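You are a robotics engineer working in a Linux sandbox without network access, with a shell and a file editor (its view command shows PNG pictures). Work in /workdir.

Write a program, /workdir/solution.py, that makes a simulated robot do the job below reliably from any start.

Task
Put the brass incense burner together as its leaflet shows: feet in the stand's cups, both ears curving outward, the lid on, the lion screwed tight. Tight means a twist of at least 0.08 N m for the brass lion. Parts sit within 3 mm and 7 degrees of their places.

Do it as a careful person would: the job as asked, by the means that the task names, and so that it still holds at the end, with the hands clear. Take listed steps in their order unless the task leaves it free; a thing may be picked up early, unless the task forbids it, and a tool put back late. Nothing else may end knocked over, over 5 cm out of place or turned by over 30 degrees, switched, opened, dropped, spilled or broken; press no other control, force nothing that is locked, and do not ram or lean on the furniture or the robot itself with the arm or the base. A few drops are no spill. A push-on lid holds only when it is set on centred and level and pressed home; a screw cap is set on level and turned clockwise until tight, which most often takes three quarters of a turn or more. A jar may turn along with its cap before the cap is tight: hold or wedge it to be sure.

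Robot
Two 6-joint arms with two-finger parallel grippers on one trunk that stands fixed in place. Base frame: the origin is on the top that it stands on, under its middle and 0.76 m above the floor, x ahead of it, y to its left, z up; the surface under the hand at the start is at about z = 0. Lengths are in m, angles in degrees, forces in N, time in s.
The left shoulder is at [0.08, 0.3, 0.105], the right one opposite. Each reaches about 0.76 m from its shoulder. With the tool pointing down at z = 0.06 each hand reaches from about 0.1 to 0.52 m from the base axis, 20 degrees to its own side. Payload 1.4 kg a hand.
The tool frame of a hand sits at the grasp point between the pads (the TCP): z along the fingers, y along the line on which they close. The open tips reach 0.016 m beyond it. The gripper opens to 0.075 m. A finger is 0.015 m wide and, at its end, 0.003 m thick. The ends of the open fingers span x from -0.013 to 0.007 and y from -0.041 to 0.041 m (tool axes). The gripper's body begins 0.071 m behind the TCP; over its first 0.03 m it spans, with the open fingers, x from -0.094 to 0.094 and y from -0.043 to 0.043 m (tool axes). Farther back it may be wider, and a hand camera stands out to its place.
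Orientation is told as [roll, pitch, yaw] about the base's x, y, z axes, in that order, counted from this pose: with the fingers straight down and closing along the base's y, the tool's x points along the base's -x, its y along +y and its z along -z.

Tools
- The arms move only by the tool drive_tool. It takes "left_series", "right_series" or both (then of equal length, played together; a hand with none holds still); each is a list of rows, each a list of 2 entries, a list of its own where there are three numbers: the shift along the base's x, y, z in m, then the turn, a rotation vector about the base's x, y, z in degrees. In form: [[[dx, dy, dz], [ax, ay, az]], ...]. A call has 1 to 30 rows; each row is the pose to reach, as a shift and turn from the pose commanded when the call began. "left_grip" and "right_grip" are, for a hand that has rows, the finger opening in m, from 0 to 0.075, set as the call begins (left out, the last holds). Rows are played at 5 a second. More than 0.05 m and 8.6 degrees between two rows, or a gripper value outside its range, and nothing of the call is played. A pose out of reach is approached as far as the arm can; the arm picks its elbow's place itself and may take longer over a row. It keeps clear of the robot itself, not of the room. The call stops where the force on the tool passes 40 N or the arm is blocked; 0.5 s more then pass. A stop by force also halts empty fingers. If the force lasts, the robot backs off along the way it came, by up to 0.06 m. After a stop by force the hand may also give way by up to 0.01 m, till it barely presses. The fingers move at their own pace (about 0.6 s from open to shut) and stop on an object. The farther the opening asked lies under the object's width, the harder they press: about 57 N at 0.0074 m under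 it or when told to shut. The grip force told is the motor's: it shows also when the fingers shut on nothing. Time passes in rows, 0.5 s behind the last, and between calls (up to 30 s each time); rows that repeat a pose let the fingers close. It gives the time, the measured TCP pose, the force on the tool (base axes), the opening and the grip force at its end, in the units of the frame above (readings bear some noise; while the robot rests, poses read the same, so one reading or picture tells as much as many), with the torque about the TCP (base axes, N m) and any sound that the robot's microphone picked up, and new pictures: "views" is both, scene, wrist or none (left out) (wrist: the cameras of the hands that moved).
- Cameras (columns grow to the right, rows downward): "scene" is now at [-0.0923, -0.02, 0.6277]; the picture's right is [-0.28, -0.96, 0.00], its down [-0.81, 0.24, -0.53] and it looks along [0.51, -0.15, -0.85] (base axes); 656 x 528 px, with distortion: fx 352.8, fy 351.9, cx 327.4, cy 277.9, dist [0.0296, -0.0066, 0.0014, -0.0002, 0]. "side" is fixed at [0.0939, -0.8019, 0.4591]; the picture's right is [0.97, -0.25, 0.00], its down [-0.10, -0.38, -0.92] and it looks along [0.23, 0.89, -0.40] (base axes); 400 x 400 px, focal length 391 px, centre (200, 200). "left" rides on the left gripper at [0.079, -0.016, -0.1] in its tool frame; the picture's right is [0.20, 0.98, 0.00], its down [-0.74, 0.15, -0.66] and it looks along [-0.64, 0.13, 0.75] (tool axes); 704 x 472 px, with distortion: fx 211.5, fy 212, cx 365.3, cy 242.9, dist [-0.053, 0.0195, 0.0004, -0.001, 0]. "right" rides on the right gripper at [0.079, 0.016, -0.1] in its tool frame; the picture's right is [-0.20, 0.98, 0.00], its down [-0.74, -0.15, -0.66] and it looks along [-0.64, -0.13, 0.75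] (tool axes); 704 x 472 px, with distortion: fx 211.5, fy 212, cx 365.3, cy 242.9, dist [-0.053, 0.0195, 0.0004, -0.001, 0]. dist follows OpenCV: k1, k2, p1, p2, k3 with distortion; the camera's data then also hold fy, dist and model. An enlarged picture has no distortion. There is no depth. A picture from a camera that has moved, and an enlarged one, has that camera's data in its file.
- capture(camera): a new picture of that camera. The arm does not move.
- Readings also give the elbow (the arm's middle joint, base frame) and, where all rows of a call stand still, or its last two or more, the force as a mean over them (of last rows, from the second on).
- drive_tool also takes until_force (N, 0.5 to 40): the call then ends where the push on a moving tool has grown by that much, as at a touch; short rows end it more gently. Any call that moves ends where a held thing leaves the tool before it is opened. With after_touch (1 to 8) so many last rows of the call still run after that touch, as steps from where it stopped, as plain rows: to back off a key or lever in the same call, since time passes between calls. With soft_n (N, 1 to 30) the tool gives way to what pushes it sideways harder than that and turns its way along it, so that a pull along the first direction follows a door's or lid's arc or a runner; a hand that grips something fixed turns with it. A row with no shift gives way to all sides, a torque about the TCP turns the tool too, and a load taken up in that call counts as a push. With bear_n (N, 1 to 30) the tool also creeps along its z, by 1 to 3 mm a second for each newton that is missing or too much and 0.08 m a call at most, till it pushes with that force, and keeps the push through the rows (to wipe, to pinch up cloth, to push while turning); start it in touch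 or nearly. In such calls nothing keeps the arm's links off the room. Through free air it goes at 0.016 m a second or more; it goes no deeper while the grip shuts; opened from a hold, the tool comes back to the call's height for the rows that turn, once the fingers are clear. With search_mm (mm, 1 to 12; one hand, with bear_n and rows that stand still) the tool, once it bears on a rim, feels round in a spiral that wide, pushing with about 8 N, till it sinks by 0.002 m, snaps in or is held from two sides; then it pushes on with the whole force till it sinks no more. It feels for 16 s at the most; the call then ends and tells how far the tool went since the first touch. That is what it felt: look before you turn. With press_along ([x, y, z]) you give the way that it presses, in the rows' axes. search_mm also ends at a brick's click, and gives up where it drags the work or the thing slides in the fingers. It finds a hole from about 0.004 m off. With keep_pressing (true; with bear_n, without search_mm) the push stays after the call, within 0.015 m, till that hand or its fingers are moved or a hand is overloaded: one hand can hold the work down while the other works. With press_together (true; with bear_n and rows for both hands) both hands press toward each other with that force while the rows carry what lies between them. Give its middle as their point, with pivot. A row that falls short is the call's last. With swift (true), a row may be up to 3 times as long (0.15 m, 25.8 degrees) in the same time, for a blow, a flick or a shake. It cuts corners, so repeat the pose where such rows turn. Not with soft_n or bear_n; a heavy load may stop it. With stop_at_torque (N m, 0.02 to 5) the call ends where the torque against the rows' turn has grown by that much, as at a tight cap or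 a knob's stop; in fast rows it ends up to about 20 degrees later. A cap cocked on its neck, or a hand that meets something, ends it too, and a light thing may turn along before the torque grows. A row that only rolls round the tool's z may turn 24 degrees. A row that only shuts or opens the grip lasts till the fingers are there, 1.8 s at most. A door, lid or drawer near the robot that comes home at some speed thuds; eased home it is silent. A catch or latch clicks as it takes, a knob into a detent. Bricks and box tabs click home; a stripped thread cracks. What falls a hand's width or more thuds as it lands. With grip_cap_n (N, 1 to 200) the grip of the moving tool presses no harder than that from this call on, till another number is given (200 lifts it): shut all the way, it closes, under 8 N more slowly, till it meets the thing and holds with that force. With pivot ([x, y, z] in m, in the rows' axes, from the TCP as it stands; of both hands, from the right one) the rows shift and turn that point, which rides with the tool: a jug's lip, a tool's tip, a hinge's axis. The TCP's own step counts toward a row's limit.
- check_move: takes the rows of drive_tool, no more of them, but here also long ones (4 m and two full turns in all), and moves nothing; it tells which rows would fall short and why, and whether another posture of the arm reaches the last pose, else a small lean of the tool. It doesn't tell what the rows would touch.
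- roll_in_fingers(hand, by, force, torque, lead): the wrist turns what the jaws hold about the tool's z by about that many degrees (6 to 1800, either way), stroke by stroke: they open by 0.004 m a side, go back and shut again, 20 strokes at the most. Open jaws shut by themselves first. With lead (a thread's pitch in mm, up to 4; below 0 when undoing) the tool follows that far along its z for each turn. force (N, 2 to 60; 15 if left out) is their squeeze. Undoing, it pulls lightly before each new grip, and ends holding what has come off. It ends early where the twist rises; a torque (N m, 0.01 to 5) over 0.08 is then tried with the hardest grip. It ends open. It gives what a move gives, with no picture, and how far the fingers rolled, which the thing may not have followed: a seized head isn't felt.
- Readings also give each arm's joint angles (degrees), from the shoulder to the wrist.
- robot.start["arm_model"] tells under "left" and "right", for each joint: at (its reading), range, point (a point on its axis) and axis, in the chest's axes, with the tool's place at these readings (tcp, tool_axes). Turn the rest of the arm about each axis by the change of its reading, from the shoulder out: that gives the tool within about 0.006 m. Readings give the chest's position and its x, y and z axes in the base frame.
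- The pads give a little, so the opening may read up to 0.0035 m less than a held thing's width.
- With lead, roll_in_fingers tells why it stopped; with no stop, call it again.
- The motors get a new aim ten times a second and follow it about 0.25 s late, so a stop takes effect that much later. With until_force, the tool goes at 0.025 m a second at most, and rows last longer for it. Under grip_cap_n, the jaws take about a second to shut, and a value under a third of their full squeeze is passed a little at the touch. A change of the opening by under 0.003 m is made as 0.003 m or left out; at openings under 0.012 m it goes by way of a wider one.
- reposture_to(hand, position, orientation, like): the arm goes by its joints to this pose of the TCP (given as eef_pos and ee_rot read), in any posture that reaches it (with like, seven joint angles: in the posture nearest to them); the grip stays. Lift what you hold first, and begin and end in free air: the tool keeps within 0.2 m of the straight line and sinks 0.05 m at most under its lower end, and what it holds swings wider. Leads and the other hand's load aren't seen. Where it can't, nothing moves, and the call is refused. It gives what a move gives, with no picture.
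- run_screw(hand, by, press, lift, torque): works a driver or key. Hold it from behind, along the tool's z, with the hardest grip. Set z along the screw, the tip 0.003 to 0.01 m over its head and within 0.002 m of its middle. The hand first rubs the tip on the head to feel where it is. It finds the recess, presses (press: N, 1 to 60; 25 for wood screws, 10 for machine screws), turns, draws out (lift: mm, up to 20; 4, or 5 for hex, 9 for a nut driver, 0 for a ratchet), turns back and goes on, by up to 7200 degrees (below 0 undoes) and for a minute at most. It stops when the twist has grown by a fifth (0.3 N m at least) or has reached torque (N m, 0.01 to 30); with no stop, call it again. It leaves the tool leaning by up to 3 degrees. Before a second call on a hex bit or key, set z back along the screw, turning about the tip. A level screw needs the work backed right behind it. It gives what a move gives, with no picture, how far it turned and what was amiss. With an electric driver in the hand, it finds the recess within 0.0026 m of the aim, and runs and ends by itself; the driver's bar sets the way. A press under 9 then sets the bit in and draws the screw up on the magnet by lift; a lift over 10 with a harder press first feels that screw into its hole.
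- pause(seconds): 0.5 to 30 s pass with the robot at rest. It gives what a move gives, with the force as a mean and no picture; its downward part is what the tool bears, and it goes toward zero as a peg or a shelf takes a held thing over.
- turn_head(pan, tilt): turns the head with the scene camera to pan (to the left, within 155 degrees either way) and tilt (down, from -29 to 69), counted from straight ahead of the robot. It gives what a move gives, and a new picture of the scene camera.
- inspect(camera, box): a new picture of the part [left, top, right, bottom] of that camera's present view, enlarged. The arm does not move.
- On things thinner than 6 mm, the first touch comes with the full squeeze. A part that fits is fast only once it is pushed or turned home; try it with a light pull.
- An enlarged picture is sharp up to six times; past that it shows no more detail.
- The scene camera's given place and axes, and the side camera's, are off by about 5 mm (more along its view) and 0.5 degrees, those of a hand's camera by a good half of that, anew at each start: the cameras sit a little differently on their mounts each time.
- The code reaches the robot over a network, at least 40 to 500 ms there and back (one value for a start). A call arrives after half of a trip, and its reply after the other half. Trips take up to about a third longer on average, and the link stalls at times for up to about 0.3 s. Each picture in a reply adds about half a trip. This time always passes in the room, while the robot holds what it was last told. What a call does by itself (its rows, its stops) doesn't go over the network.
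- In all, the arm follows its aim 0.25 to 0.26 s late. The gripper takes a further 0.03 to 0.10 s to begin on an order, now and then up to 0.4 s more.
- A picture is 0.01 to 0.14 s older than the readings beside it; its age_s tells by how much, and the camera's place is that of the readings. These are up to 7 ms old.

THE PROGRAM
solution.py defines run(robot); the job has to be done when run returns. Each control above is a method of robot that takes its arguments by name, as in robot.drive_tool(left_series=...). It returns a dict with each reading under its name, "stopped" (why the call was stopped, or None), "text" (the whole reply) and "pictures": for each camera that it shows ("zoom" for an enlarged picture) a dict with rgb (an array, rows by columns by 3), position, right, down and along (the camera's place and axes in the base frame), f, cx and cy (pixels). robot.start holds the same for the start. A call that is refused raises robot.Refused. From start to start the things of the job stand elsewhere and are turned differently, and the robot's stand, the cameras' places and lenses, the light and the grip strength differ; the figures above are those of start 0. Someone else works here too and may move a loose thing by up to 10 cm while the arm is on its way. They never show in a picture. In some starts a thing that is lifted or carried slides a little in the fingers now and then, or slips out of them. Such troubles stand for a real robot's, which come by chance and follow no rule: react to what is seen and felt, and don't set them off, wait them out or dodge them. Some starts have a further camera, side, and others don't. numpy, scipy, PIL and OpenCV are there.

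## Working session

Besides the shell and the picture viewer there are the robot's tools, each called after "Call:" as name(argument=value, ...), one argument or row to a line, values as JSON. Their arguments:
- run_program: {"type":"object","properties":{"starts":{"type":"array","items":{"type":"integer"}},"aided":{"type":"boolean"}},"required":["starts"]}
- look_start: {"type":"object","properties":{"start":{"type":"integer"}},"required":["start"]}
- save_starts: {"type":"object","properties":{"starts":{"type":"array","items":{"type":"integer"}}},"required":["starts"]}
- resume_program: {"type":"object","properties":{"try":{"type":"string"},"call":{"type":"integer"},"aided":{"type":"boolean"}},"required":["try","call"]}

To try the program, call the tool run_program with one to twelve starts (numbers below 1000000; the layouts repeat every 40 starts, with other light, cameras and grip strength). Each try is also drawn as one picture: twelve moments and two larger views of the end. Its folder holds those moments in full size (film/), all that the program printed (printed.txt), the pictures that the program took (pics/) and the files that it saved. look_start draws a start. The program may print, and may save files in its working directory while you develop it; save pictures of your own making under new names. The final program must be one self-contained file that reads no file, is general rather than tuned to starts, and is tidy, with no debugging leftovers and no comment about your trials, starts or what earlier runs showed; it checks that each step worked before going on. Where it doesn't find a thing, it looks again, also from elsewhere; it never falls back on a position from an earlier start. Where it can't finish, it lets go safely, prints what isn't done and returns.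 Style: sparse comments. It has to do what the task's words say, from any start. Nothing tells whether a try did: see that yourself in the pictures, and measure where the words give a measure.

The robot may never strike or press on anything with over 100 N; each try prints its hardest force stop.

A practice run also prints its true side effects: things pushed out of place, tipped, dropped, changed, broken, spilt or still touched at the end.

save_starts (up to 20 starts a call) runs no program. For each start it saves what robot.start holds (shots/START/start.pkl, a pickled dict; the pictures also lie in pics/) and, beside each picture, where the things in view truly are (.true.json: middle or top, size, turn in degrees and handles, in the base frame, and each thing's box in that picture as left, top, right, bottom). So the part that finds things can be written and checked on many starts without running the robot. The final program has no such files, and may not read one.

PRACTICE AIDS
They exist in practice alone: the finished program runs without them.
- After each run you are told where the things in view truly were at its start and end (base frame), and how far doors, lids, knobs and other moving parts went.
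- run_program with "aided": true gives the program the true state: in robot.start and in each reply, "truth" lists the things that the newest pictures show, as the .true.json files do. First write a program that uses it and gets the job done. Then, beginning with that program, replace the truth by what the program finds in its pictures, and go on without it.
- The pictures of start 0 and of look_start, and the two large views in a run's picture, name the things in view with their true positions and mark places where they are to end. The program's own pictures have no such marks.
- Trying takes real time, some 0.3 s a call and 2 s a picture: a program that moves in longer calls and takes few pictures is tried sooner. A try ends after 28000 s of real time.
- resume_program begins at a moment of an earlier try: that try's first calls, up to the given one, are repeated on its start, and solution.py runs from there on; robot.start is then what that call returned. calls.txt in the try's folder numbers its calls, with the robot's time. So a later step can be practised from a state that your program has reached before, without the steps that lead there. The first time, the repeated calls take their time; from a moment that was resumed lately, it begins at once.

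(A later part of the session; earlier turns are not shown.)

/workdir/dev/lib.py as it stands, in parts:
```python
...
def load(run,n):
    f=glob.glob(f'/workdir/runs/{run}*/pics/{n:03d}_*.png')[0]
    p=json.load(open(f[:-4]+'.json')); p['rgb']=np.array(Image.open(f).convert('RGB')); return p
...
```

```bash
cd /workdir/dev && cat exp/dbg.py exp/full.py; cat src/55_paths.py
```

```text
# ---- development only
import pickle, time, os
from PIL import Image
np.set_printoptions(precision=1,suppress=True,linewidth=200)
U=np.r_[[MM]*3,[DEG]*3]; LOGF=open('log.txt','w'); COUNT=[0]; CELL=[None]
def log(*a):
    t=max(x.reply['t'] for x in CELL[0].arms) if CELL[0] else 0
    print('%4.0f'%t,*a,file=LOGF,flush=True)
def overlay(view,bodies,blockers):
    im=view.rgb.copy()
    for b in bodies:
        P,a,o,_=view.contour(b,list(bodies)+[x for x in blockers if x not in bodies],250)
        for (u,v),oo in zip(view.project(P).round().astype(int),o): im[v,u:u+2]=(0,255,255) if oo else (255,0,255)
    return im
_fit=fit; LAST={}
def fit(views,bodies,free,blockers=(),*a,**k):
    r=_fit(views,bodies,free,blockers,*a,**k); LAST.update(views=views,bodies=bodies,blockers=blockers,r=r,ims=None)
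    if LAST.get('on'): LAST['ims']=[overlay(v,bodies,blockers) for v in views]; LAST['n']=LAST.get('n',0)+1
    return r
_look=Table.look
def look(self,arm,subjects,*a,**k):
    CELL[0]=self; LAST.update(on=True,n=0); COUNT[0]+=1; S0=(subjects or [arm.held])[0]; T0=S0.T; h0=arm.hold; ok='FAIL'; t0=time.process_time()
    try:
        r=_look(self,arm,subjects,*a,**k); ok='ok'; return r
    finally:
        LAST['on']=False; vs=LAST['views']
        log(' look',COUNT[0],arm.side[0],ok,'x%d'%LAST['n'],' '.join('%s:%s'%(b.kind,'/'.join('%.2f'%LAST['r'].get((v,b),-1) for v in vs)) for b in LAST['bodies']),'hand',offset(arm.hand.T,arm.hand.expected)/U,'subj',(offset(S0.T,T0)/U)[[0,1,2,5]],*(['hold',offset(arm.hold,h0)/U] if arm.held else []),'%.1fs'%(time.process_time()-t0))
        ims=LAST['ims']; ims[0]=ims[0][::-1,::-1]; M=np.zeros((max(i.shape[0] for i in ims),sum(i.shape[1] for i in ims),3),np.uint8); x=0
        for i in ims: M[:i.shape[0],x:x+i.shape[1]]=i; x+=i.shape[1]
        Image.fromarray(M).save('L%03d.jpg'%COUNT[0],quality=88)
Table.look=look
_over=Table.overview
def overview(self):
    CELL[0]=self; t0=time.process_time(); _over(self)
    log('overview %.1fs'%(time.process_time()-t0),*['%s%s %s d%s'%(p.kind,'' if p.sure else '?',p.middle/MM,np.round(-p.T[2,:3]*10)) for p in self.placed()])
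Table.overview=overview

def true_of(reply,name): return [t for t in reply.get('truth',[]) if name in t['name']]
class Counted:
    def __init__(s,robot,n=0,start=None): s.r,s.n,s.start,s.Refused,s.last=robot,n,start or robot.start,robot.Refused,None
    def __getattr__(s,k):
        f=getattr(s.r,k)
        def call(**kw):
            s.n+=1; s.last=r=f(**kw)
            for key in r:
                if 'sound' in key and r[key]: log('   SOUND',r[key])
            if r.get('stopped'): log('   STOPPED',r['stopped'])
            return r
        return call
ARMKEYS=('errors','unknown','last_seen','sag','band','aim','q','gap','hold','calibrated','misses','weight','weight_at','opening')
def save(c,tag):
    idx=lambda p: None if p is None else c.parts.index(p)
    d=dict(start={k:({n:{**p,'rgb':np.zeros_like(p['rgb'])[:,:,:]} for n,p in v.items()} if k=='pictures' and 0 else v) for k,v in c.robot.start.items()},n=c.robot.n,head=c.head.T,leaflet=c.leaflet.T,chart=c.chart.__dict__,
      parts=[(p.T,idx(p.carrier),p.seat,p.sure) for p in c.parts],more=[(p.home,p.support,p.detours) for p in c.parts],stray=[(p.astray,p.last_place) for p in c.parts],grips=[a.grip and tuple(a.grip) for a in c.arms],shunned=[c.shunned[p] for p in c.pieces],tight=c.tight,
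      arms=[({k:getattr(a,k) for k in ARMKEYS},a.camera.mount,idx(a.held),{k:v for k,v in a.reply.items() if k!='pictures'}) for a in c.arms])
    d['chart']={k:(v.astype(np.float32) if k=='places' else v) for k,v in d['chart'].items() if k!='maps'}
    pickle.dump(d,open('ck_%s.pkl'%tag,'wb')); log('checkpoint',tag,'call',c.robot.n)
def restore(C,robot,path):
    d=pickle.load(open(path,'rb')); rs=Drive.resync; Drive.resync=lambda s:None
    c=C(Counted(robot,d['n'],d['start'])); Drive.resync=rs; CELL[0]=c
    c.head.T=d['head']; c.leaflet=Body(d['leaflet'],SHAPES['leaflet']); c.chart=Chart.__new__(Chart); c.chart.__dict__.update(d['chart'])
    for p,(T,i,seat,sure) in zip(c.parts,d['parts']):
        p.T,p.carrier,p.sure=T,None if i is None else c.parts[i],sure
        p.seat=seat if seat is None else next((s for s in SEATS[p.kind] if np.abs(s-seat).sum()<1e-9),seat)
    if 'more' in d:
        for p,m in zip(c.parts,d['more']): p.home,p.support,p.detours=m
        for a,g in zip(c.arms,d['grips']): a.grip=g and Grip(*g)
        for p,v in zip(c.pieces,d['shunned']):
            if v.shape==c.shunned[p].shape: c.shunned[p]=v
        for p,m in zip(c.parts,d.get('stray',[])): p.astray,p.last_place=m
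        c.tight=d['tight']
    for a,(st,m,h,reply) in zip(c.arms,d['arms']):
        a.__dict__.update(st); a.camera.mount=m; a.held=None if h is None else c.parts[h]; a.reply=reply
    return c
JLOG=open('joints.pkl','wb'); _play=Drive.play
def play(self,aims,*a,**k):
    q0=self.q
    try: _play(self,aims,*a,**k)
    finally:
        r=self.reply; pickle.dump(dict(side=self.side,t=r['t'],q0=q0,aims=aims[-6:],q=self.q,F=np.r_[r[self.side+'_ft_force'],r[self.side+'_torque']],held=getattr(self,'held',None) and self.held.kind,hold=getattr(self,'hold',None),J=self.chain.jacobian(self.q),T=self.chain.fk(self.q),sag=self.sag.copy(),band=self.band.copy()),JLOG); JLOG.flush()
Drive.play=play
def truth(c,names=('lion','lid','bowl','stand')):
    r=c.robot.capture(camera='scene'); T=r.get('truth') or []
    T=T['things'] if isinstance(T,dict) else T
    log('   truth',*['%s %s %s'%(n,np.array(t['centre'])*1000,(t['yaw'],t['tilt'])) for n in names for t in T if t['name'].endswith(n)])


import traceback
def tl(H): return '%.0f'%(np.sign(-H[2,0]+1e-9)*np.arccos(np.clip(-H[2,2],-1,1))/DEG)
def describe(m,P):
    s='%.1f %s w%.0f z%.0f t%s>%s'%(m.cost,m.arm.side[0],m.grip.width/MM,apply(m.grip.hand,PAD)[2]/MM,tl(P@m.grip.hand),tl(m.target@m.grip.hand))
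    return s+(' PASS@%s'%(m.target[:3,3]*100).round().astype(int) if m.taken else '' if m.seat is not None else ' DOWN %s'%(m.target[:2,3]*100).round())
_tinit=Trouble.__init__
def tinit(self,*a):
    _tinit(self,*a); log('TROUBLE',*a,'@','<'.join(f.name for f in traceback.extract_stack()[-2:-7:-1]))
Trouble.__init__=tinit
def wrapm(C,name,pre=None,post=None):
    f=getattr(C,name)
    def g(self,*a,**k):
        if pre: pre(self,*a,**k)
        t0=time.process_time(); r=f(self,*a,**k)
        if post: post(self,r,time.process_time()-t0,*a,**k)
        return r
    setattr(C,name,g)
NCK=[0]
def ckpt(self,*a,**k):
    NCK[0]+=1; save(self,'%02d'%NCK[0])
wrapm(Job,'advance',ckpt); wrapm(Job,'screw',ckpt)
wrapm(Job,'choose',None,lambda c,r,t,steps: log('MOVE',r[0].kind,describe(r[1],r[0].T) if r[1] else 'none - -','%.0fs'%t))
for nm in ('stand_up','shove','find_load','calibrate','hand_over','put_down','seat','withdraw','let_go','lose','draw_out','enter','leave'):
    wrapm(Job,nm,lambda c,*a,nm=nm,**k: log(nm,*[x.side for x in a if isinstance(x,Arm)],*['%s t%.0f %.0f..%.0f'%(x.arm.side,x.tilt/DEG,x.low/DEG,x.high/DEG) for x in a if isinstance(x,Sweep)]))
wrapm(Job,'search',lambda c,w: w and log('search',*[p.kind for p in w]))
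wrapm(Job,'grasp',None,lambda c,r,t,arm,part,grip,*a: log('  grasp',part.kind,'gap %.1f of %.1f'%(arm.gap/MM,grip.width/MM)))
wrapm(Job,'lower',None,lambda c,r,t,arm,carrier,seat: log('  lower',r,offset(arm.held.T,carrier.T@seat)/U))
wrapm(Job,'align',None,lambda c,r,t,arm,carrier,seat,h: log('  align',offset(arm.held.T,shifted(carrier.T@seat,h*EZ))/U))
wrapm(Part,'sit',None,lambda p,r,t: (p.kind!='lion' or not r) and log('  sit',p.kind,r,offset(inv(p.carrier.T)@p.T,min(SEATS[p.kind],key=lambda s:np.abs(s-inv(p.carrier.T)@p.T).sum()))/U))
wrapm(Job,'stroke',None,lambda c,r,t,sw,angle,sq,push: log('  stroke %.0f push %d'%(angle/DEG,push)))
wrapm(Job,'watch_lion',None,lambda c,r,t,arm: log('  lion head %.0f yaw %.1f vents %.1f gap %.2f sup %.2f'%(c.heading/DEG,yaw_of(c.lion.T)/DEG,wrap(r,VENT_ANGLE)/DEG,c.lion.seat[2,3]/MM-KNOB_TOP,c.lion.support),'true',tyaw(c,'lion'),tyaw(c,'lid'),'%.1fs'%t))
def tyaw(c,n):
    T=c.robot.last.get('truth') or []
    T=T['things'] if isinstance(T,dict) else T
    return next((t['yaw'] for t in T if t['name'].endswith(n)),None)
wrapm(Arm,'set_grip',None,lambda a,r,t,g,**k: g==0 and log('   shut',a.side,'%.1f'%(a.gap/MM),a.reply[a.side+'_grasp_force']))
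wrapm(Job,'travel',None,lambda c,r,t,a,*x,**k: a.held and log('   carried gap %.1f'%(a.gap/MM)))
_run=run
def run(robot):
    global Job
    resume=globals().get('RESUME')
    if resume:
        J=Job; c=restore(J,robot,resume); NCK[0]=50; return again(c)
    R=Counted(robot)
    try: _run(R)
    except BaseException:
        log('CRASH',traceback.format_exc()); raise
    finally: log('END calls',R.n,'cpu %.0f'%time.process_time(),CELL[0] and CELL[0].undone())
def again(job):
    mishaps=(Trouble, job.robot.Refused)
    once=[1] if not globals().get('SURVEY') else []; sv=job.survey
    def survey():
        if once: once.pop()
        else: sv()
    job.survey=survey
    for attempt in range(globals().get('ATTEMPTS',20)):
        try:
            if attempt: job.withdraw()
            job.work(); break
        except mishaps as trouble: print("Trying again:", trouble)
    log('END calls',job.robot.n,job.undone())


# ---------------------------------------------------------------- moving among things

POST = Shape([rod([0, 0, 0], [0, 0, 600], 48), rod([0, 0, 0], [0, 0, 30], 66)], spacing=8)
ARM_FOOT = Shape([rod([0, 0, 0], [0, 0, 140], 68),
                  capped([oblong(0, 0, 0, 38, 102), oblong(0, 0, 10, 38, 102), oblong(0, 0, 70, 38, 40)])], spacing=8)
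APPROACH, HOVER = 0.06, 0.04


def backed(hand, way, lift=0.5):
    """The hand drawn back, and somewhat up, from a grip."""
    return shifted(hand, way * unit(lift * EZ - hand[..., :3, 2]))


def distance(bodies, centres, radii, far):
    """The least distance of sets of balls from some bodies, up to far."""
    points, sizes = centres.reshape(-1, 3), np.broadcast_to(radii, centres.shape[:-1]).ravel()
    least = np.full(len(points), far)
    for body in bodies:
        local, shape = apply(inv(body.T), points), body.shape
        near = (np.abs(local - shape.middle) - shape.half).max(1) < sizes + far
        for tree, group in zip(shape.trees, (near & (sizes < 0.005), near & (sizes >= 0.005))):
            if group.any():
                found = tree.query(local[group], distance_upper_bound=sizes[group].max() + far)[0]
                least[group] = np.minimum(least[group], found - sizes[group])
    return least.reshape(centres.shape[:-1]).min(-1)


def apart(centres, radii, others, other_radii):
    """The least distance of sets of balls from one other set."""
    gaps = (cdist(centres.reshape(-1, 3), others.reshape(-1, 3)) - other_radii).min(1)
    return (gaps.reshape(centres.shape[:-1]) - radii).min(-1)


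class Cell(Table):
    """The table with the two arms that move over it."""

    def __init__(self, robot):
        super().__init__(robot)
        self.fixtures = [Body(np.eye(4), POST), *(Body(pose([*arm.chain.base[:2], 0]), ARM_FOOT) for arm in self.arms)]

    def obstacles(self, *but):
        held = [arm.held for arm in self.arms]
        things = [*self.placed(), self.leaflet] if self.leaflet else []
        return [body for body in things if body not in but and body not in held] + self.fixtures

    def other(self, arm):
        return self.arms[arm is self.arms[0]]

    def clearance(self, arm, path, gap, bodies):
        """How near the arm and its load come to the table, the bodies or the other arm, at each posture of a path."""
        other, (centres, radii) = self.other(arm), arm.volume(path, gap)
        return np.min([distance(bodies, centres, radii, 0.03), (centres[..., 2] - radii).min(1),
                       apart(centres, radii, *other.volume([other.q], other.gap))], 0)

    def routes(self, arm, goal):
        yield []
        ends = [arm.true(q) for q in (arm.q, goal)]
        for reach in (1, 0.36, 0.27):
            for height in (0.08, 0.12, 0.16, 0.2, 0.24, 0.28):
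                stops = []
                for T in ends:
                    out = T[:3, 3] - [*arm.chain.base[:2], T[2, 3]]
                    inward = out * min(reach / np.linalg.norm(out) - 1, 0)
                    stops.append(arm.eased(shifted(T, inward + EZ * max(height - T[2, 3], 0))))
                if not np.isnan(stops).any() and height > min(T[2, 3] for T in ends):
                    yield stops
        high = [arm.tucked(arm.bearing(apply(T, arm.chain.wrist))) for T in ends]
        lifted = [arm.eased(shifted(T, 0.07 * EZ)) for T in ends]
        yield high
        if not np.isnan(lifted).any():
            yield [lifted[0], *high, lifted[1]]
        for step in np.random.default_rng(0).normal(0, [12, 20, 20, 35, 20, 20], (60, 6)) * DEG:
            if np.isfinite(arm.strain(arm.q + step)):
                yield [arm.q + step, *high]
            if np.isfinite(arm.strain(goal + step)):
                yield [*high, goal + step]

    def travel(self, arm, goal, gap=None):
        """Takes the first route to these joint angles that keeps clear of everything."""
        if np.isnan(goal).any():
            raise Trouble("a pose is out of reach")
        arm.expect()
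        bodies, width, pace = self.obstacles(), max(arm.gap, gap or 0), 0.6 if arm.held else 1
        ends = np.array([arm.chain.fk(q)[:3, 3] for q in (arm.q, goal)])
        at_ends, best = self.clearance(arm, [arm.q, goal], width, bodies), (-0.012, None)
        level = arm.held is self.bowl and np.linalg.norm(arm.leaning(goal)) < 15 * DEG
        for stops in self.routes(arm, goal):
            path = []
            for a, b in zip([arm.q, *stops], [*stops, goal]):
                length = np.linalg.norm(arm.chain.fk(a)[:3, 3] - arm.chain.fk(b)[:3, 3])
                path += between(a, b, int(max(length / 0.025, np.abs(a - b).max() / (5 * DEG)) / pace) + 1)
            path = arm.levelled(path) if level else path
            away = np.linalg.norm(np.array([arm.chain.fk(q)[:3, 3] for q in path])[:, None] - ends, axis=2)
            needed = np.minimum((at_ends + 0.1 * away - MM).min(1), 0.02)
            worst = (self.clearance(arm, path, width, bodies) - needed).min()
            if level:
                worst = min(worst, 0.005 * (15 * DEG - max(np.linalg.norm(arm.leaning(q)) for q in path)))
            best = max(best, (worst, path), key=first)
            if worst >= 0:
                break
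        if best[1] is None:
            raise Trouble("no clear way for the arm")
        arm.follow(best[1], grip=gap)
        if np.abs(arm.q - goal).max() > 5 * DEG:
            arm.resync()
            raise Trouble(f"the {arm.side} arm did not get there")

    def line(self, arm, T, step):
        """The postures that move the hand straight to a pose, or None if the joints do not allow it."""
        start = arm.true(arm.q)
        way = offset(T, start)
        n = int(max(np.linalg.norm(way[:3]) / step, np.linalg.norm(way[3:]) / (4 * DEG))) + 1
        path = [arm.joints_for(nudge(start, way * k / n)) for k in range(1, n + 1)]
        return path if (arm.chain.room(np.array(path)) >= min(arm.chain.room(arm.q), 0)).all() else None

    def slide(self, arm, T, step=0.006, **options):
        path = self.line(arm, T, step)
        if not path:
            raise Trouble("a pose is out of reach")
        arm.follow(path, **options)
        return path[-1]

    def back_off(self, arm):
        """Draws the hand out of where it is, by the way that leaves the most room."""
        arm.expect()
        hand, bodies = arm.true(arm.q), self.obstacles()
        for way in (HOVER, HOVER / 2) if arm.held else (APPROACH, APPROACH / 2):
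            ends = [shifted(hand, way * EZ)] if arm.held else [backed(hand, way, lift) for lift in (0.5, 0, 2)]
            paths = list(filter(None, (self.line(arm, T, 0.006) for T in ends)))
            if paths:
                return arm.follow(max(paths, key=lambda path: np.minimum(
                    self.clearance(arm, path, arm.gap, bodies), 0.008).mean()), learn=False)

    def park(self, *arms):
        for arm in arms:
            if np.abs(arm.q - arm.parking).max() > 5 * DEG:
                self.travel(arm, arm.parking)

    def search(self, wanted):
        """Looks for parts with the hands' cameras, from several places, till they are found."""
        if not wanted:
            return
        place = wanted[0].last_place if wanted[0].T is None else wanted[0].middle
        arms = sorted(self.arms, key=lambda arm: (bool(arm.held), -arm.outward * place[1]))
        for (swing, radius), arm in itertools.product(((0, 0.2), (-0.6, 0.3), (0.6, 0.3)), arms):
            if all(part.sure for part in wanted):
                break
            bearing = np.clip(arm.bearing(place), -65 * DEG, 65 * DEG) + swing * arm.outward
            spot = [*arm.chain.base[:2] + radius * np.array([np.cos(bearing), np.sin(bearing)]), 0.22]
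            with contextlib.suppress(Trouble):
                self.travel(arm, arm.eased(heading_pose(spot, np.arctan2(*(place - spot)[1::-1]), 10 * DEG)))
                arm.expect()
                for name, camera in ((arm.side, arm.camera), ("scene", self.camera)):
                    missing = [part for part in wanted if not part.sure]
                    if view := missing and self.wide_view(name, camera):
                        self.find(view, missing)
            self.park(arm)

    def calibrate(self, arm):
        """Finds the hand's camera against the fingers, then the hand against the table."""
        bearing = np.clip(arm.bearing(self.stand.T[:3, 3]) + 0.2 * np.sin(2 * arm.misses), -70 * DEG, 70 * DEG)
        for swing, radius, height, tilt in ((0, 0.2, 0.22, 20), (-0.45, 0.24, 0.2, 25)):
            self.travel(arm, arm.tucked(bearing - swing * arm.outward, radius, height, tilt), OPEN)
            arm.expect()
            if not swing:
                fingers = Body(np.eye(4), fingers_shape(arm.gap / MM))
                camera = Body(arm.camera.mount, None, doubt(3.5, 3.5, 0.05, 0.05))
                view = self.zoom(arm.side, arm.camera, apply(arm.hand.T, fingers.shape.cloud[
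                    fingers.shape.cloud[:, 2] > -0.03] * 1.2))
                view.body, view.mount = camera, np.eye(4)
                if max(fit([view], [fingers], [camera], [Body(np.eye(4), PALM)], (7, 4, 2, 1)).values()) > 0.3:
                    arm.camera.mount = camera.T
            self.look(arm, [*self.burner(), *(p for p in (self.bowl, self.lid) if self.loose(p) and p.sure)])
        arm.calibrated = True
```

```bash
cd /workdir/dev && cat jl.py; grep -n -A22 "seat right" ../runs/038_start60/log.txt | sed -n 24,62p | cut -c1-200; python3 jl.py 038_start60 255 305
```

```text
import sys,pickle,numpy as np
np.set_printoptions(precision=1,suppress=True,linewidth=220)
f=open('/workdir/runs/%s/joints.pkl'%sys.argv[1],'rb'); a,b=float(sys.argv[2]),float(sys.argv[3]); D=np.pi/180
while True:
    try: d=pickle.load(f)
    except EOFError: break
    if a<=d['t']<=b: print('%6.1f'%d['t'],d['side'][0],'q',d['q']/D,'aim-q',(d['aims'][-1]-d['q'])/D,'drive',(d['aims'][max(-2,-len(d['aims']))]-d['q'])/D,'p',d['T'][:3,3]*1000,'F',d['F'][:3])
50- 272  look 24 r ok x1 bowl:0.69/-1.00 stand:0.49/-1.00 ear:0.81/0.83 hand [ 0.1 -0.1 -0.1 -0.   0.1 -0. ] subj [-0.   0.2  0.1 -0.2] hold [-0.  -0.1  0.  -0.  -0.   0.1] 0.4s
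51- 272   align [ 0.1  0.2  0.   0.1  0.9 -0.4]
52- 275  look 25 r ok x1 bowl:0.68/-1.00 stand:0.54/-1.00 ear:0.81/0.80 hand [-0.1  0.  -0.1  0.   0.1  0. ] subj [ 0.6  0.  -0.4 -0.1] hold [ 0.   0.1 -0.  -0.   0.  -0.1] 0.3s
53- 275   lower False [-0.4  2.3 19.3  0.5  0.3  0.1]
54- 275  look 26 r ok x1 bowl:0.68/-1.00 stand:0.53/-1.00 ear:0.81/0.79 hand [-0.1 -0.  -0.   0.   0.   0. ] subj [-0.1 -0.   0.   0.1] hold [ 0.  0.  0. -0.  0. -0.] 0.3s
55- 285  look 27 r ok x1 bowl:0.70/-1.00 stand:0.51/-1.00 ear:0.82/0.79 hand [ 0.1 -0.1  0.2  0.  -0.  -0. ] subj [-0.4 -0.1  0.2  0.1] hold [-0.  -0.  -0.  -0.1 -0.   0.1] 0.3s
56- 285   align [ 0.7 -0.2  1.1  0.1  0.1 -0.6]
57- 288  look 28 r ok x1 bowl:0.69/-1.00 stand:0.57/-1.00 ear:0.81/0.80 hand [-0.1  0.2 -0.1  0.   0.   0. ] subj [ 0.3  0.1 -0.   0. ] hold [-0. -0. -0.  0. -0.  0.] 0.4s
58- 288   lower False [ 0.2  2.7 21.4  0.9 -0.2 -0.3]
59- 288  look 29 r ok x1 bowl:0.69/-1.00 stand:0.57/-1.00 ear:0.80/0.81 hand [-0.   0.1 -0.1  0.   0.  -0. ] subj [-0.  -0.1  0.  -0. ] hold [-0. -0.  0. -0.  0.  0.] 0.4s
60- 298  look 30 r ok x1 bowl:0.69/-1.00 stand:0.52/-1.00 ear:0.83/0.79 hand [ 0.2 -0.6  0.2  0.  -0.1 -0.1] subj [-0.3  0.3 -0.   0.1] hold [-0.  0. -0. -0. -0.  0.] 0.3s
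61- 305  look 31 r ok x1 bowl:0.70/-1.00 stand:0.50/-1.00 ear:0.81/0.81 hand [-0.2  0.5  0.  -0.  -0.   0.1] subj [ 0.1 -0.2 -0.  -0.1] hold [ 0.  -0.  -0.   0.  -0.   0.1] 0.2s
62- 311  look 32 r ok x1 bowl:0.69/-1.00 stand:0.50/-1.00 ear:0.82/0.82 hand [-0.3  0.5 -0.2 -0.   0.   0.1] subj [ 0.2  0.1 -0.1 -0.1] hold [ 0. -0. -0. -0. -0.  0.] 0.3s
63- 311   align [-0.6  0.3 -0.4 -0.2 -0.1 -0.3]
64- 327  look 33 r ok x1 bowl:0.71/0.00 stand:0.60/-1.00 ear:0.82/0.75 hand [ 0.2 -0.3  0.5 -0.1 -0.1 -0. ] subj [ 0.1  0.1 -0.1 -0.6] hold [-0.  -0.   0.  -0.  -0.   0.1] 0.3s
65- 327   lower True [ 0.3  0.5  0.4  0.2 -0.4  0.5]
66- 334  look 34 r ok x1 ear:0.82/0.82 stand:0.60/-1.00 bowl:0.66/0.29 hand [ 0.3  0.2 -0.3  0.2 -0.  -0.1] subj [ 0.1 -0.   0.3 -0.5] 0.4s
67- 334   sit ear True [ 0.5 -0.2  0.4 -0.1  2.4  0. ]
--
86: 418 seat right
87- 428    carried gap 29.0
88- 428  look 42 r ok x1 bowl:0.57/0.60 stand:0.58/0.62 ear:0.76/0.85 ear:0.79/0.61 hand [ 0.2  0.5  0.4  0.1 -0.2  0.1] subj [ 0.1 -0.  -0.  -0.1] hold [-0.1  0.1 -0.1 -0.1 -0.2 -0.1] 0.4s
89- 438  look 43 r ok x1 bowl:0.55/0.61 stand:0.60/0.67 ear:0.47/0.84 ear:0.76/0.60 hand [ 0.4 -0.4 -0.2 -0.1 -0.1 -0.2] subj [-0.1 -0.1  0.1  0. ] hold [ 0.  -0.1 -0.2  0.1 -0.1 -0.1] 0.5s
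90- 445  look 44 r ok x1 bowl:0.58/0.61 stand:0.59/0.66 ear:0.58/0.84 ear:0.77/0.58 hand [-0.3  0.6  0.1  0.1  0.   0.1] subj [-0.1  0.1 -0.1 -0. ] hold [-0.1  0.   0.1 -0.1  0.1 -0. ] 0.4s
91- 453  look 45 r ok x1 bowl:0.54/0.60 stand:0.57/0.66 ear:0.49/0.85 ear:0.74/0.62 hand [ 0.4 -0.3  0.1 -0.1 -0.  -0.2] subj [-0.   0.   0.1 -0.1] hold [ 0.1  0.  -0.2 -0.   0.1  0. ] 0.5s
92- 460  look 46 r ok x1 bowl:0.55/0.61 stand:0.57/0.66 ear:0.56/0.85 ear:0.74/0.59 hand [ 0.   0.1  0.  -0.   0.   0.1] subj [0.1 0.  0.  0.1] hold [-0.   0.  -0.1 -0.  -0.1 -0.1] 0.5s
93- 468   align [-1.   0.2  0.7  0.2 -0.4  0.6]
94- 472  look 47 r ok x1 bowl:0.54/0.60 stand:0.57/0.67 ear:0.48/0.86 ear:0.68/0.64 hand [-0.2  0.2 -0.   0.  -0.   0. ] subj [ 0.  -0.1 -0.2 -0. ] hold [ 0.  -0.   0.   0.   0.1  0.1] 0.5s
95- 472   lower False [ 0.7  0.7 15.5  0.2 -0.3 -0. ]
96- 472  look 48 r ok x1 bowl:0.52/0.60 stand:0.57/0.67 ear:0.46/0.86 ear:0.68/0.64 hand [-0.1  0.1 -0.  -0.  -0.  -0. ] subj [ 0.1  0.   0.  -0. ] hold [ 0.  -0.   0.   0.1  0.   0. ] 0.5s
97- 482  look 49 r ok x1 bowl:0.57/0.61 stand:0.59/0.66 ear:0.58/0.84 ear:0.77/0.61 hand [-0.1  0.2  0.1  0.1 -0.   0.1] subj [-0.1 -0.   0.   0. ] hold [-0.  -0.   0.1 -0.  -0.  -0. ] 0.4s
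98- 488  look 50 r ok x1 bowl:0.54/0.60 stand:0.59/0.67 ear:0.49/0.84 ear:0.79/0.60 hand [ 0.5 -0.4  0.2 -0.1 -0.1 -0.2] subj [-0.1 -0.   0.1 -0. ] hold [ 0.   0.  -0.1  0.  -0.   0. ] 0.4s
99- 495  look 51 r ok x1 bowl:0.56/0.61 stand:0.58/0.66 ear:0.47/0.84 ear:0.75/0.58 hand [-0.1  0.2 -0.1  0.   0.   0.1] subj [-0. -0. -0. -0.] hold [-0.1  0.   0.1 -0.1  0.  -0. ] 0.3s
100- 498  look 52 r ok x1 bowl:0.55/0.61 stand:0.57/0.68 ear:0.58/0.85 ear:0.72/0.60 hand [ 0.  -0.   0.1  0.  -0.   0. ] subj [ 0.1  0.1 -0.   0.1] hold [ 0.  -0.  -0.   0.1 -0.   0. ] 0.4s
101- 498   align [-0.   0.2  0.1  0.1 -0.2  0. ]
102- 515  look 53 r ok x1 bowl:0.53/0.61 stand:0.58/0.67 ear:0.53/0.86 ear:0.77/0.66 hand [-0.3  0.2  0.   0.1  0.   0.1] subj [-0.1  0.1 -0.2 -0. ] hold [ 0.1  0.  -0.1 -0.1  0.2  0. ] 0.4s
103- 515   lower True [ 0.4  0.1  0.  -0.  -0.1  0.1]
104- 522  look 54 r ok x1 ear:0.73/0.79 stand:0.58/0.69 bowl:0.55/0.62 ear:0.83/0.85 hand [ 0.3  0.1  0.1  0.1 -0.1 -0.1] subj [-0.1 -0.1  0.1 -0.2] 0.5s
105- 522   sit ear True [ 0.1 -0.3  0.1 -0.1 -0.1 -0.1]
 255.8 r q [ 70.9  31.7  83.9  71.1 148.9 -92.2] aim-q [-0.1  0.1 -0.4  0.   1.2  0.1] drive [-0.1  0.1 -0.4  0.   1.9  0.5] p [344.8  17.1 155.9] F [-0.4 -2.3 -1.6]
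 257.5 r q [ 70.8  31.7  84.   71.1 149.  -92.1] aim-q [-0.   0.2 -0.5  0.1  1.1  0.1] drive [-0.   0.2 -0.5  0.1  1.9  0.5] p [345.1  16.6 156.1] F [-0.9 -1.2 -1.2]
 259.9 r q [ 70.9  31.7  84.   71.  149.  -92.2] aim-q [-0.   0.2 -0.5  0.3  1.1  0.2] drive [ 0.6  0.2 -0.5  0.3  1.1  0.2] p [344.6  17.4 156.4] F [-0.6  0.8 -0.2]
 261.6 r q [ 70.9  31.8  83.7  71.7 149.  -92.1] aim-q [-0.1 -0.  -0.2 -0.4  1.1 -0.1] drive [-0.1 -0.  -0.2  0.1  1.1 -0.1] p [344.3  16.8 156.6] F [ 0.2 -1.7 -1. ]
 263.2 r q [ 70.9  31.8  83.8  71.5 149.  -92.2] aim-q [-0.1  0.2 -0.6 -0.1  1.1  0.2] drive [-0.1  0.2 -0.6 -0.6  1.1  0.2] p [344.3  17.  156.7] F [-0.5 -4.3 -1. ]
 264.9 r q [ 71.   31.7  83.6  71.6 149.  -91.7] aim-q [-0.1  0.2 -0.3 -0.2  1.1 -0.3] drive [-0.1  0.2 -0.3 -0.2  1.1  0.2] p [344.2  17.  157.8] F [-0.3 -4.7 -1.5]
 267.3 r q [ 70.9  31.8  83.5  71.7 149.  -92.3] aim-q [-0.   0.1 -0.3 -0.2  0.7 -0.1] drive [-0.   0.1 -0.3 -0.2 -0.1 -0.5] p [344.6  17.4 157.9] F [-0.2 -4.1 -1.2]
 268.9 r q [ 70.9  31.8  83.5  71.7 148.7 -92.3] aim-q [-0.   0.2 -0.5 -0.1  0.8 -0.1] drive [-0.   0.2 -0.5 -0.1 -0.  -0.1] p [344.3  17.4 157.3] F [-0.6 -3.6 -2.2]
 270.6 r q [ 70.9  31.8  83.4  71.8 148.7 -92.2] aim-q [-0.   0.1 -0.4 -0.1  0.7 -0.1] drive [-0.   0.1 -0.4 -0.1 -0.2 -0.1] p [344.3  17.5 157.4] F [-0.9 -0.2 -0.5]
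 272.2 r q [ 71.   31.8  83.4  71.8 148.4 -92.2] aim-q [-0.1  0.1 -0.5 -0.1  0.8 -0.1] drive [-0.1  0.1 -0.5 -0.1 -0.1 -0.1] p [343.9  17.6 156.8] F [-0.7 -1.5 -0.9]
 275.1 r q [ 71.2  31.8  84.5  69.9 149.1 -92.3] aim-q [-0.1  0.   0.4 -0.4  1.1 -0.2] drive [ 0.6 -0.7  1.1 -0.9  2.  -0.7] p [343.6  19.5 153.8] F [0.1 1.4 1. ]
 278.2 r q [ 71.1  31.7  84.5  70.6 149.2 -92.6] aim-q [-0.  -0.1 -0.3 -0.2  1.1  0. ] drive [-0.7 -0.9  0.4  0.2  2.  -0.4] p [343.9  17.8 154.6] F [-0.2 -4.1 -1.9]
 279.9 r q [ 71.   31.7  84.2  70.7 149.2 -92.5] aim-q [-0.  -0.2 -0.1 -0.3  1.   0.1] drive [-0.  -1.  -0.1 -0.3  1.   0.5] p [344.2  18.1 155.9] F [-0.3 -1.7 -1.8]
 281.5 r q [ 71.   31.8  84.   70.9 149.3 -92.4] aim-q [-0.  -0.2 -0.3 -0.1  1.   0.2] drive [-0.  -0.2 -0.3  0.4  2.   0.6] p [344.4  18.1 156.1] F [-0.2 -3.  -1.8]
 283.2 r q [ 71.   31.7  83.9  71.2 149.3 -92.1] aim-q [-0.   0.1 -0.3 -0.2  0.9  0.1] drive [-0.   0.1 -0.3  0.3  0.9  0.6] p [344.2  17.4 157.6] F [-0.1 -3.7 -1. ]
 284.8 r q [ 71.   31.8  83.7  71.5 149.2 -92. ] aim-q [-0.  -0.1 -0.2 -0.4  0.7 -0. ] drive [-0.  -0.1 -0.2 -0.4 -0.3 -0. ] p [344.3  17.3 157.6] F [-0.1 -3.2 -2.1]
 287.9 r q [ 71.2  31.7  84.3  70.  149.4 -92.1] aim-q [-0.1 -0.2  0.9 -0.9  0.8 -0.6] drive [ 0.5 -1.1  1.6 -1.4  1.9 -1.1] p [343.9  19.6 156. ] F [0.5 1.6 0.9]
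 291.2 r q [ 71.   31.8  84.3  70.5 149.5 -92.3] aim-q [ 0.  -0.6  0.3 -0.6  0.9 -0.4] drive [-0.6 -1.4  1.  -0.1  1.9 -0.9] p [344.4  18.3 156.1] F [ 1.2  1.7 -0.9]
 292.8 r q [ 71.   31.7  84.4  70.4 149.5 -92.4] aim-q [ 0.  -0.2 -0.3  0.3  0.9  0.1] drive [ 0.  -0.2 -0.3  0.8  0.9  0.7] p [344.6  18.  156. ] F [ 1.  -0.9 -1.1]
 294.5 r q [ 71.   31.8  84.2  71.  149.5 -92.3] aim-q [ 0.  -0.4  0.1 -0.3  0.9 -0.1] drive [ 0.  -0.4  0.1  0.3  0.9 -0.1] p [344.6  17.4 156.2] F [ 0.5 -0.3 -0.6]
 296.2 r q [ 71.   31.8  84.2  70.9 149.5 -91.9] aim-q [-0.  -0.2 -0.2 -0.1  0.9 -0.4] drive [-0.  -0.2 -0.2 -0.1  0.9  0.3] p [344.5  17.  156.3] F [-0.2 -3.9 -0.4]
 297.9 r q [ 71.   31.7  84.2  70.9 149.5 -92.3] aim-q [-0.  -0.2 -0.2 -0.2  0.9 -0.2] drive [-0.  -0.2 -0.2 -0.2  0.9 -0.8] p [344.5  17.1 156.4] F [-0.3 -2.1 -0.4]
 300.2 r q [ 71.3  31.9  84.1  71.1 149.5 -91.9] aim-q [-0.2 -0.4 -0.1 -0.3  0.8 -0.5] drive [ 0.4 -0.4 -0.1 -0.3  0.8 -0.5] p [342.7  18.7 156.2] F [-0.2  0.5 -0.5]
 301.9 r q [ 71.3  31.6  84.3  71.7 149.6 -92.2] aim-q [-0.   0.  -0.4 -0.5  1.   0.1] drive [-0.   0.  -0.4  0.   2.1  0.1] p [342.3  16.8 157.2] F [-0.2 -2.1 -0.4]
 303.5 r q [ 71.2  31.7  84.2  71.2 149.5 -92.2] aim-q [-0.  -0.3 -0.  -0.5  1.  -0.2] drive [-0.  -0.3 -0.  -1.   1.  -0.2] p [343.  18. 157.] F [ 0.3 -0.2 -0.6]
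```

```bash
cd /workdir/dev && cat > t60.py <<'E'
import pickle,glob,numpy as np,sys
D=np.pi/180; np.set_printoptions(precision=2,suppress=True,linewidth=200)
for run in sorted(glob.glob('/workdir/runs/%s_start*'%sys.argv[1])):
    f=open(run+'/joints.pkl','rb'); R=[]
    while True:
        try: R.append(pickle.load(f))
        except EOFError: break
    for side in ('left','right'):
        rows={k:[[] for _ in range(6)] for k in ('small','long','used')}
        for d in R:
            if d['side']!=side or len(d['aims'])<5 or d['held'] is None: continue
            drive,rest=d['aims'][-2],d['aims'][-1]; lean=(drive-rest)/d['band']; mv=d['q']-d['q0']
            for j in range(6):
                if abs(abs(lean[j])-1)<0.02 and mv[j]*lean[j]>0.08*D:
                    eff=((drive[j]-d['sag'][j])-d['q'][j])*np.sign(lean[j])/D
                    rows['small' if abs(mv).max()<1.2*D else 'long'][j].append(eff); rows['used'][j].append(d['band'][j]/D)
        if rows['small'][0]:
            print(run[-7:],side[0],*[k+str(np.array([np.median(x) if x else np.nan for x in rows[k]])) for k in rows],len(rows['small'][0]))
E
python3 t60.py 038
```

```text
start44 r small[0.33 1.16 0.74 1.68 0.48 0.58] long[0.37 1.24 0.62 0.89 0.74 0.51] used[0.41 0.94 0.67 0.98 0.6  0.52] 3
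start56 l small[0.46 0.81 0.74 1.45 0.91 0.47] long[0.48 1.16 0.3  0.66 2.11 0.64] used[0.26 0.97 1.04 0.84 0.93 0.6 ] 3
start56 r small[0.3  1.23 0.98 0.99 0.61 0.68] long[0.34 1.44 0.75 0.85 0.62 0.69] used[0.28 1.06 0.91 0.73 0.67 0.71] 5
start57 r small[0.38 1.78 0.81 1.04 0.81 0.47] long[0.46 1.33 0.86 1.17 0.66 0.47] used[0.4  1.   0.85 0.79 0.78 0.53] 4
start58 l small[0.44 1.34 0.88 0.87 0.79 0.4 ] long[0.37 1.23 0.13 0.59 1.19 0.53] used[0.37 1.11 1.11 0.95 0.89 0.53] 2
start58 r small[0.43 1.32 0.68 1.02 0.62 0.6 ] long[0.4  1.5  0.68 1.09 0.76 0.49] used[0.42 1.1  0.83 0.86 0.67 0.53] 6
start59 l small[0.36 1.15 1.   1.47 0.81 0.74] long[0.49 0.65 0.78 0.99 0.76 0.55] used[0.47 0.89 0.72 0.86 0.74 0.76] 2
start59 r small[0.35 1.45 0.88 1.28 0.72 0.46] long[0.29 1.64 0.95 1.09 0.57 0.4 ] used[0.25 1.14 0.9  0.96 0.72 0.47] 7
start60 l small[0.45 0.58 0.8  1.06 0.81  nan] long[0.39 0.42 0.75 1.58 0.7  0.61] used[0.46 0.65 0.95 1.15 0.7  0.51] 1
start60 r small[0.54 0.72 0.86 0.64 0.66 0.53] long[0.49 0.82 0.77 0.92 0.81 0.43] used[0.5  0.74 0.88 0.8  0.69 0.54] 13
start61 l small[0.43 1.01 0.05 2.4  2.81 0.62] long[0.36 1.07 0.53 0.68 2.98 0.6 ] used[0.35 1.03 0.8  0.66 0.74 0.61] 3
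start61 r small[0.39 0.95 0.76 1.11 0.69 0.64] long[0.45 1.05 0.82 1.01 0.58 0.55] used[0.41 0.95 0.85 1.03 0.66 0.6 ] 6
start62 l small[0.49 1.43 0.66 2.02 3.55 0.46] long[0.44 0.   2.09 0.25 3.92 0.44] used[0.47 1.17 0.99 1.02 1.18 0.56] 2
start62 r small[0.45 0.68 0.75 1.27 0.76 0.52] long[0.44 0.84 0.75 0.8  0.97 0.56] used[0.49 0.67 0.81 0.78 0.83 0.58] 9
start63 l small[0.29 0.82 0.69 1.15 0.43 0.52] long[0.34 1.06 0.67 1.04 0.9  0.3 ] used[0.36 0.92 0.82 0.71 0.64 0.52] 10
start64 r small[0.48 1.33 1.05 1.45 0.82 0.53] long[0.49 1.3  0.88 1.18 0.86 0.59] used[0.48 1.1  1.01 0.94 0.93 0.63] 11
```

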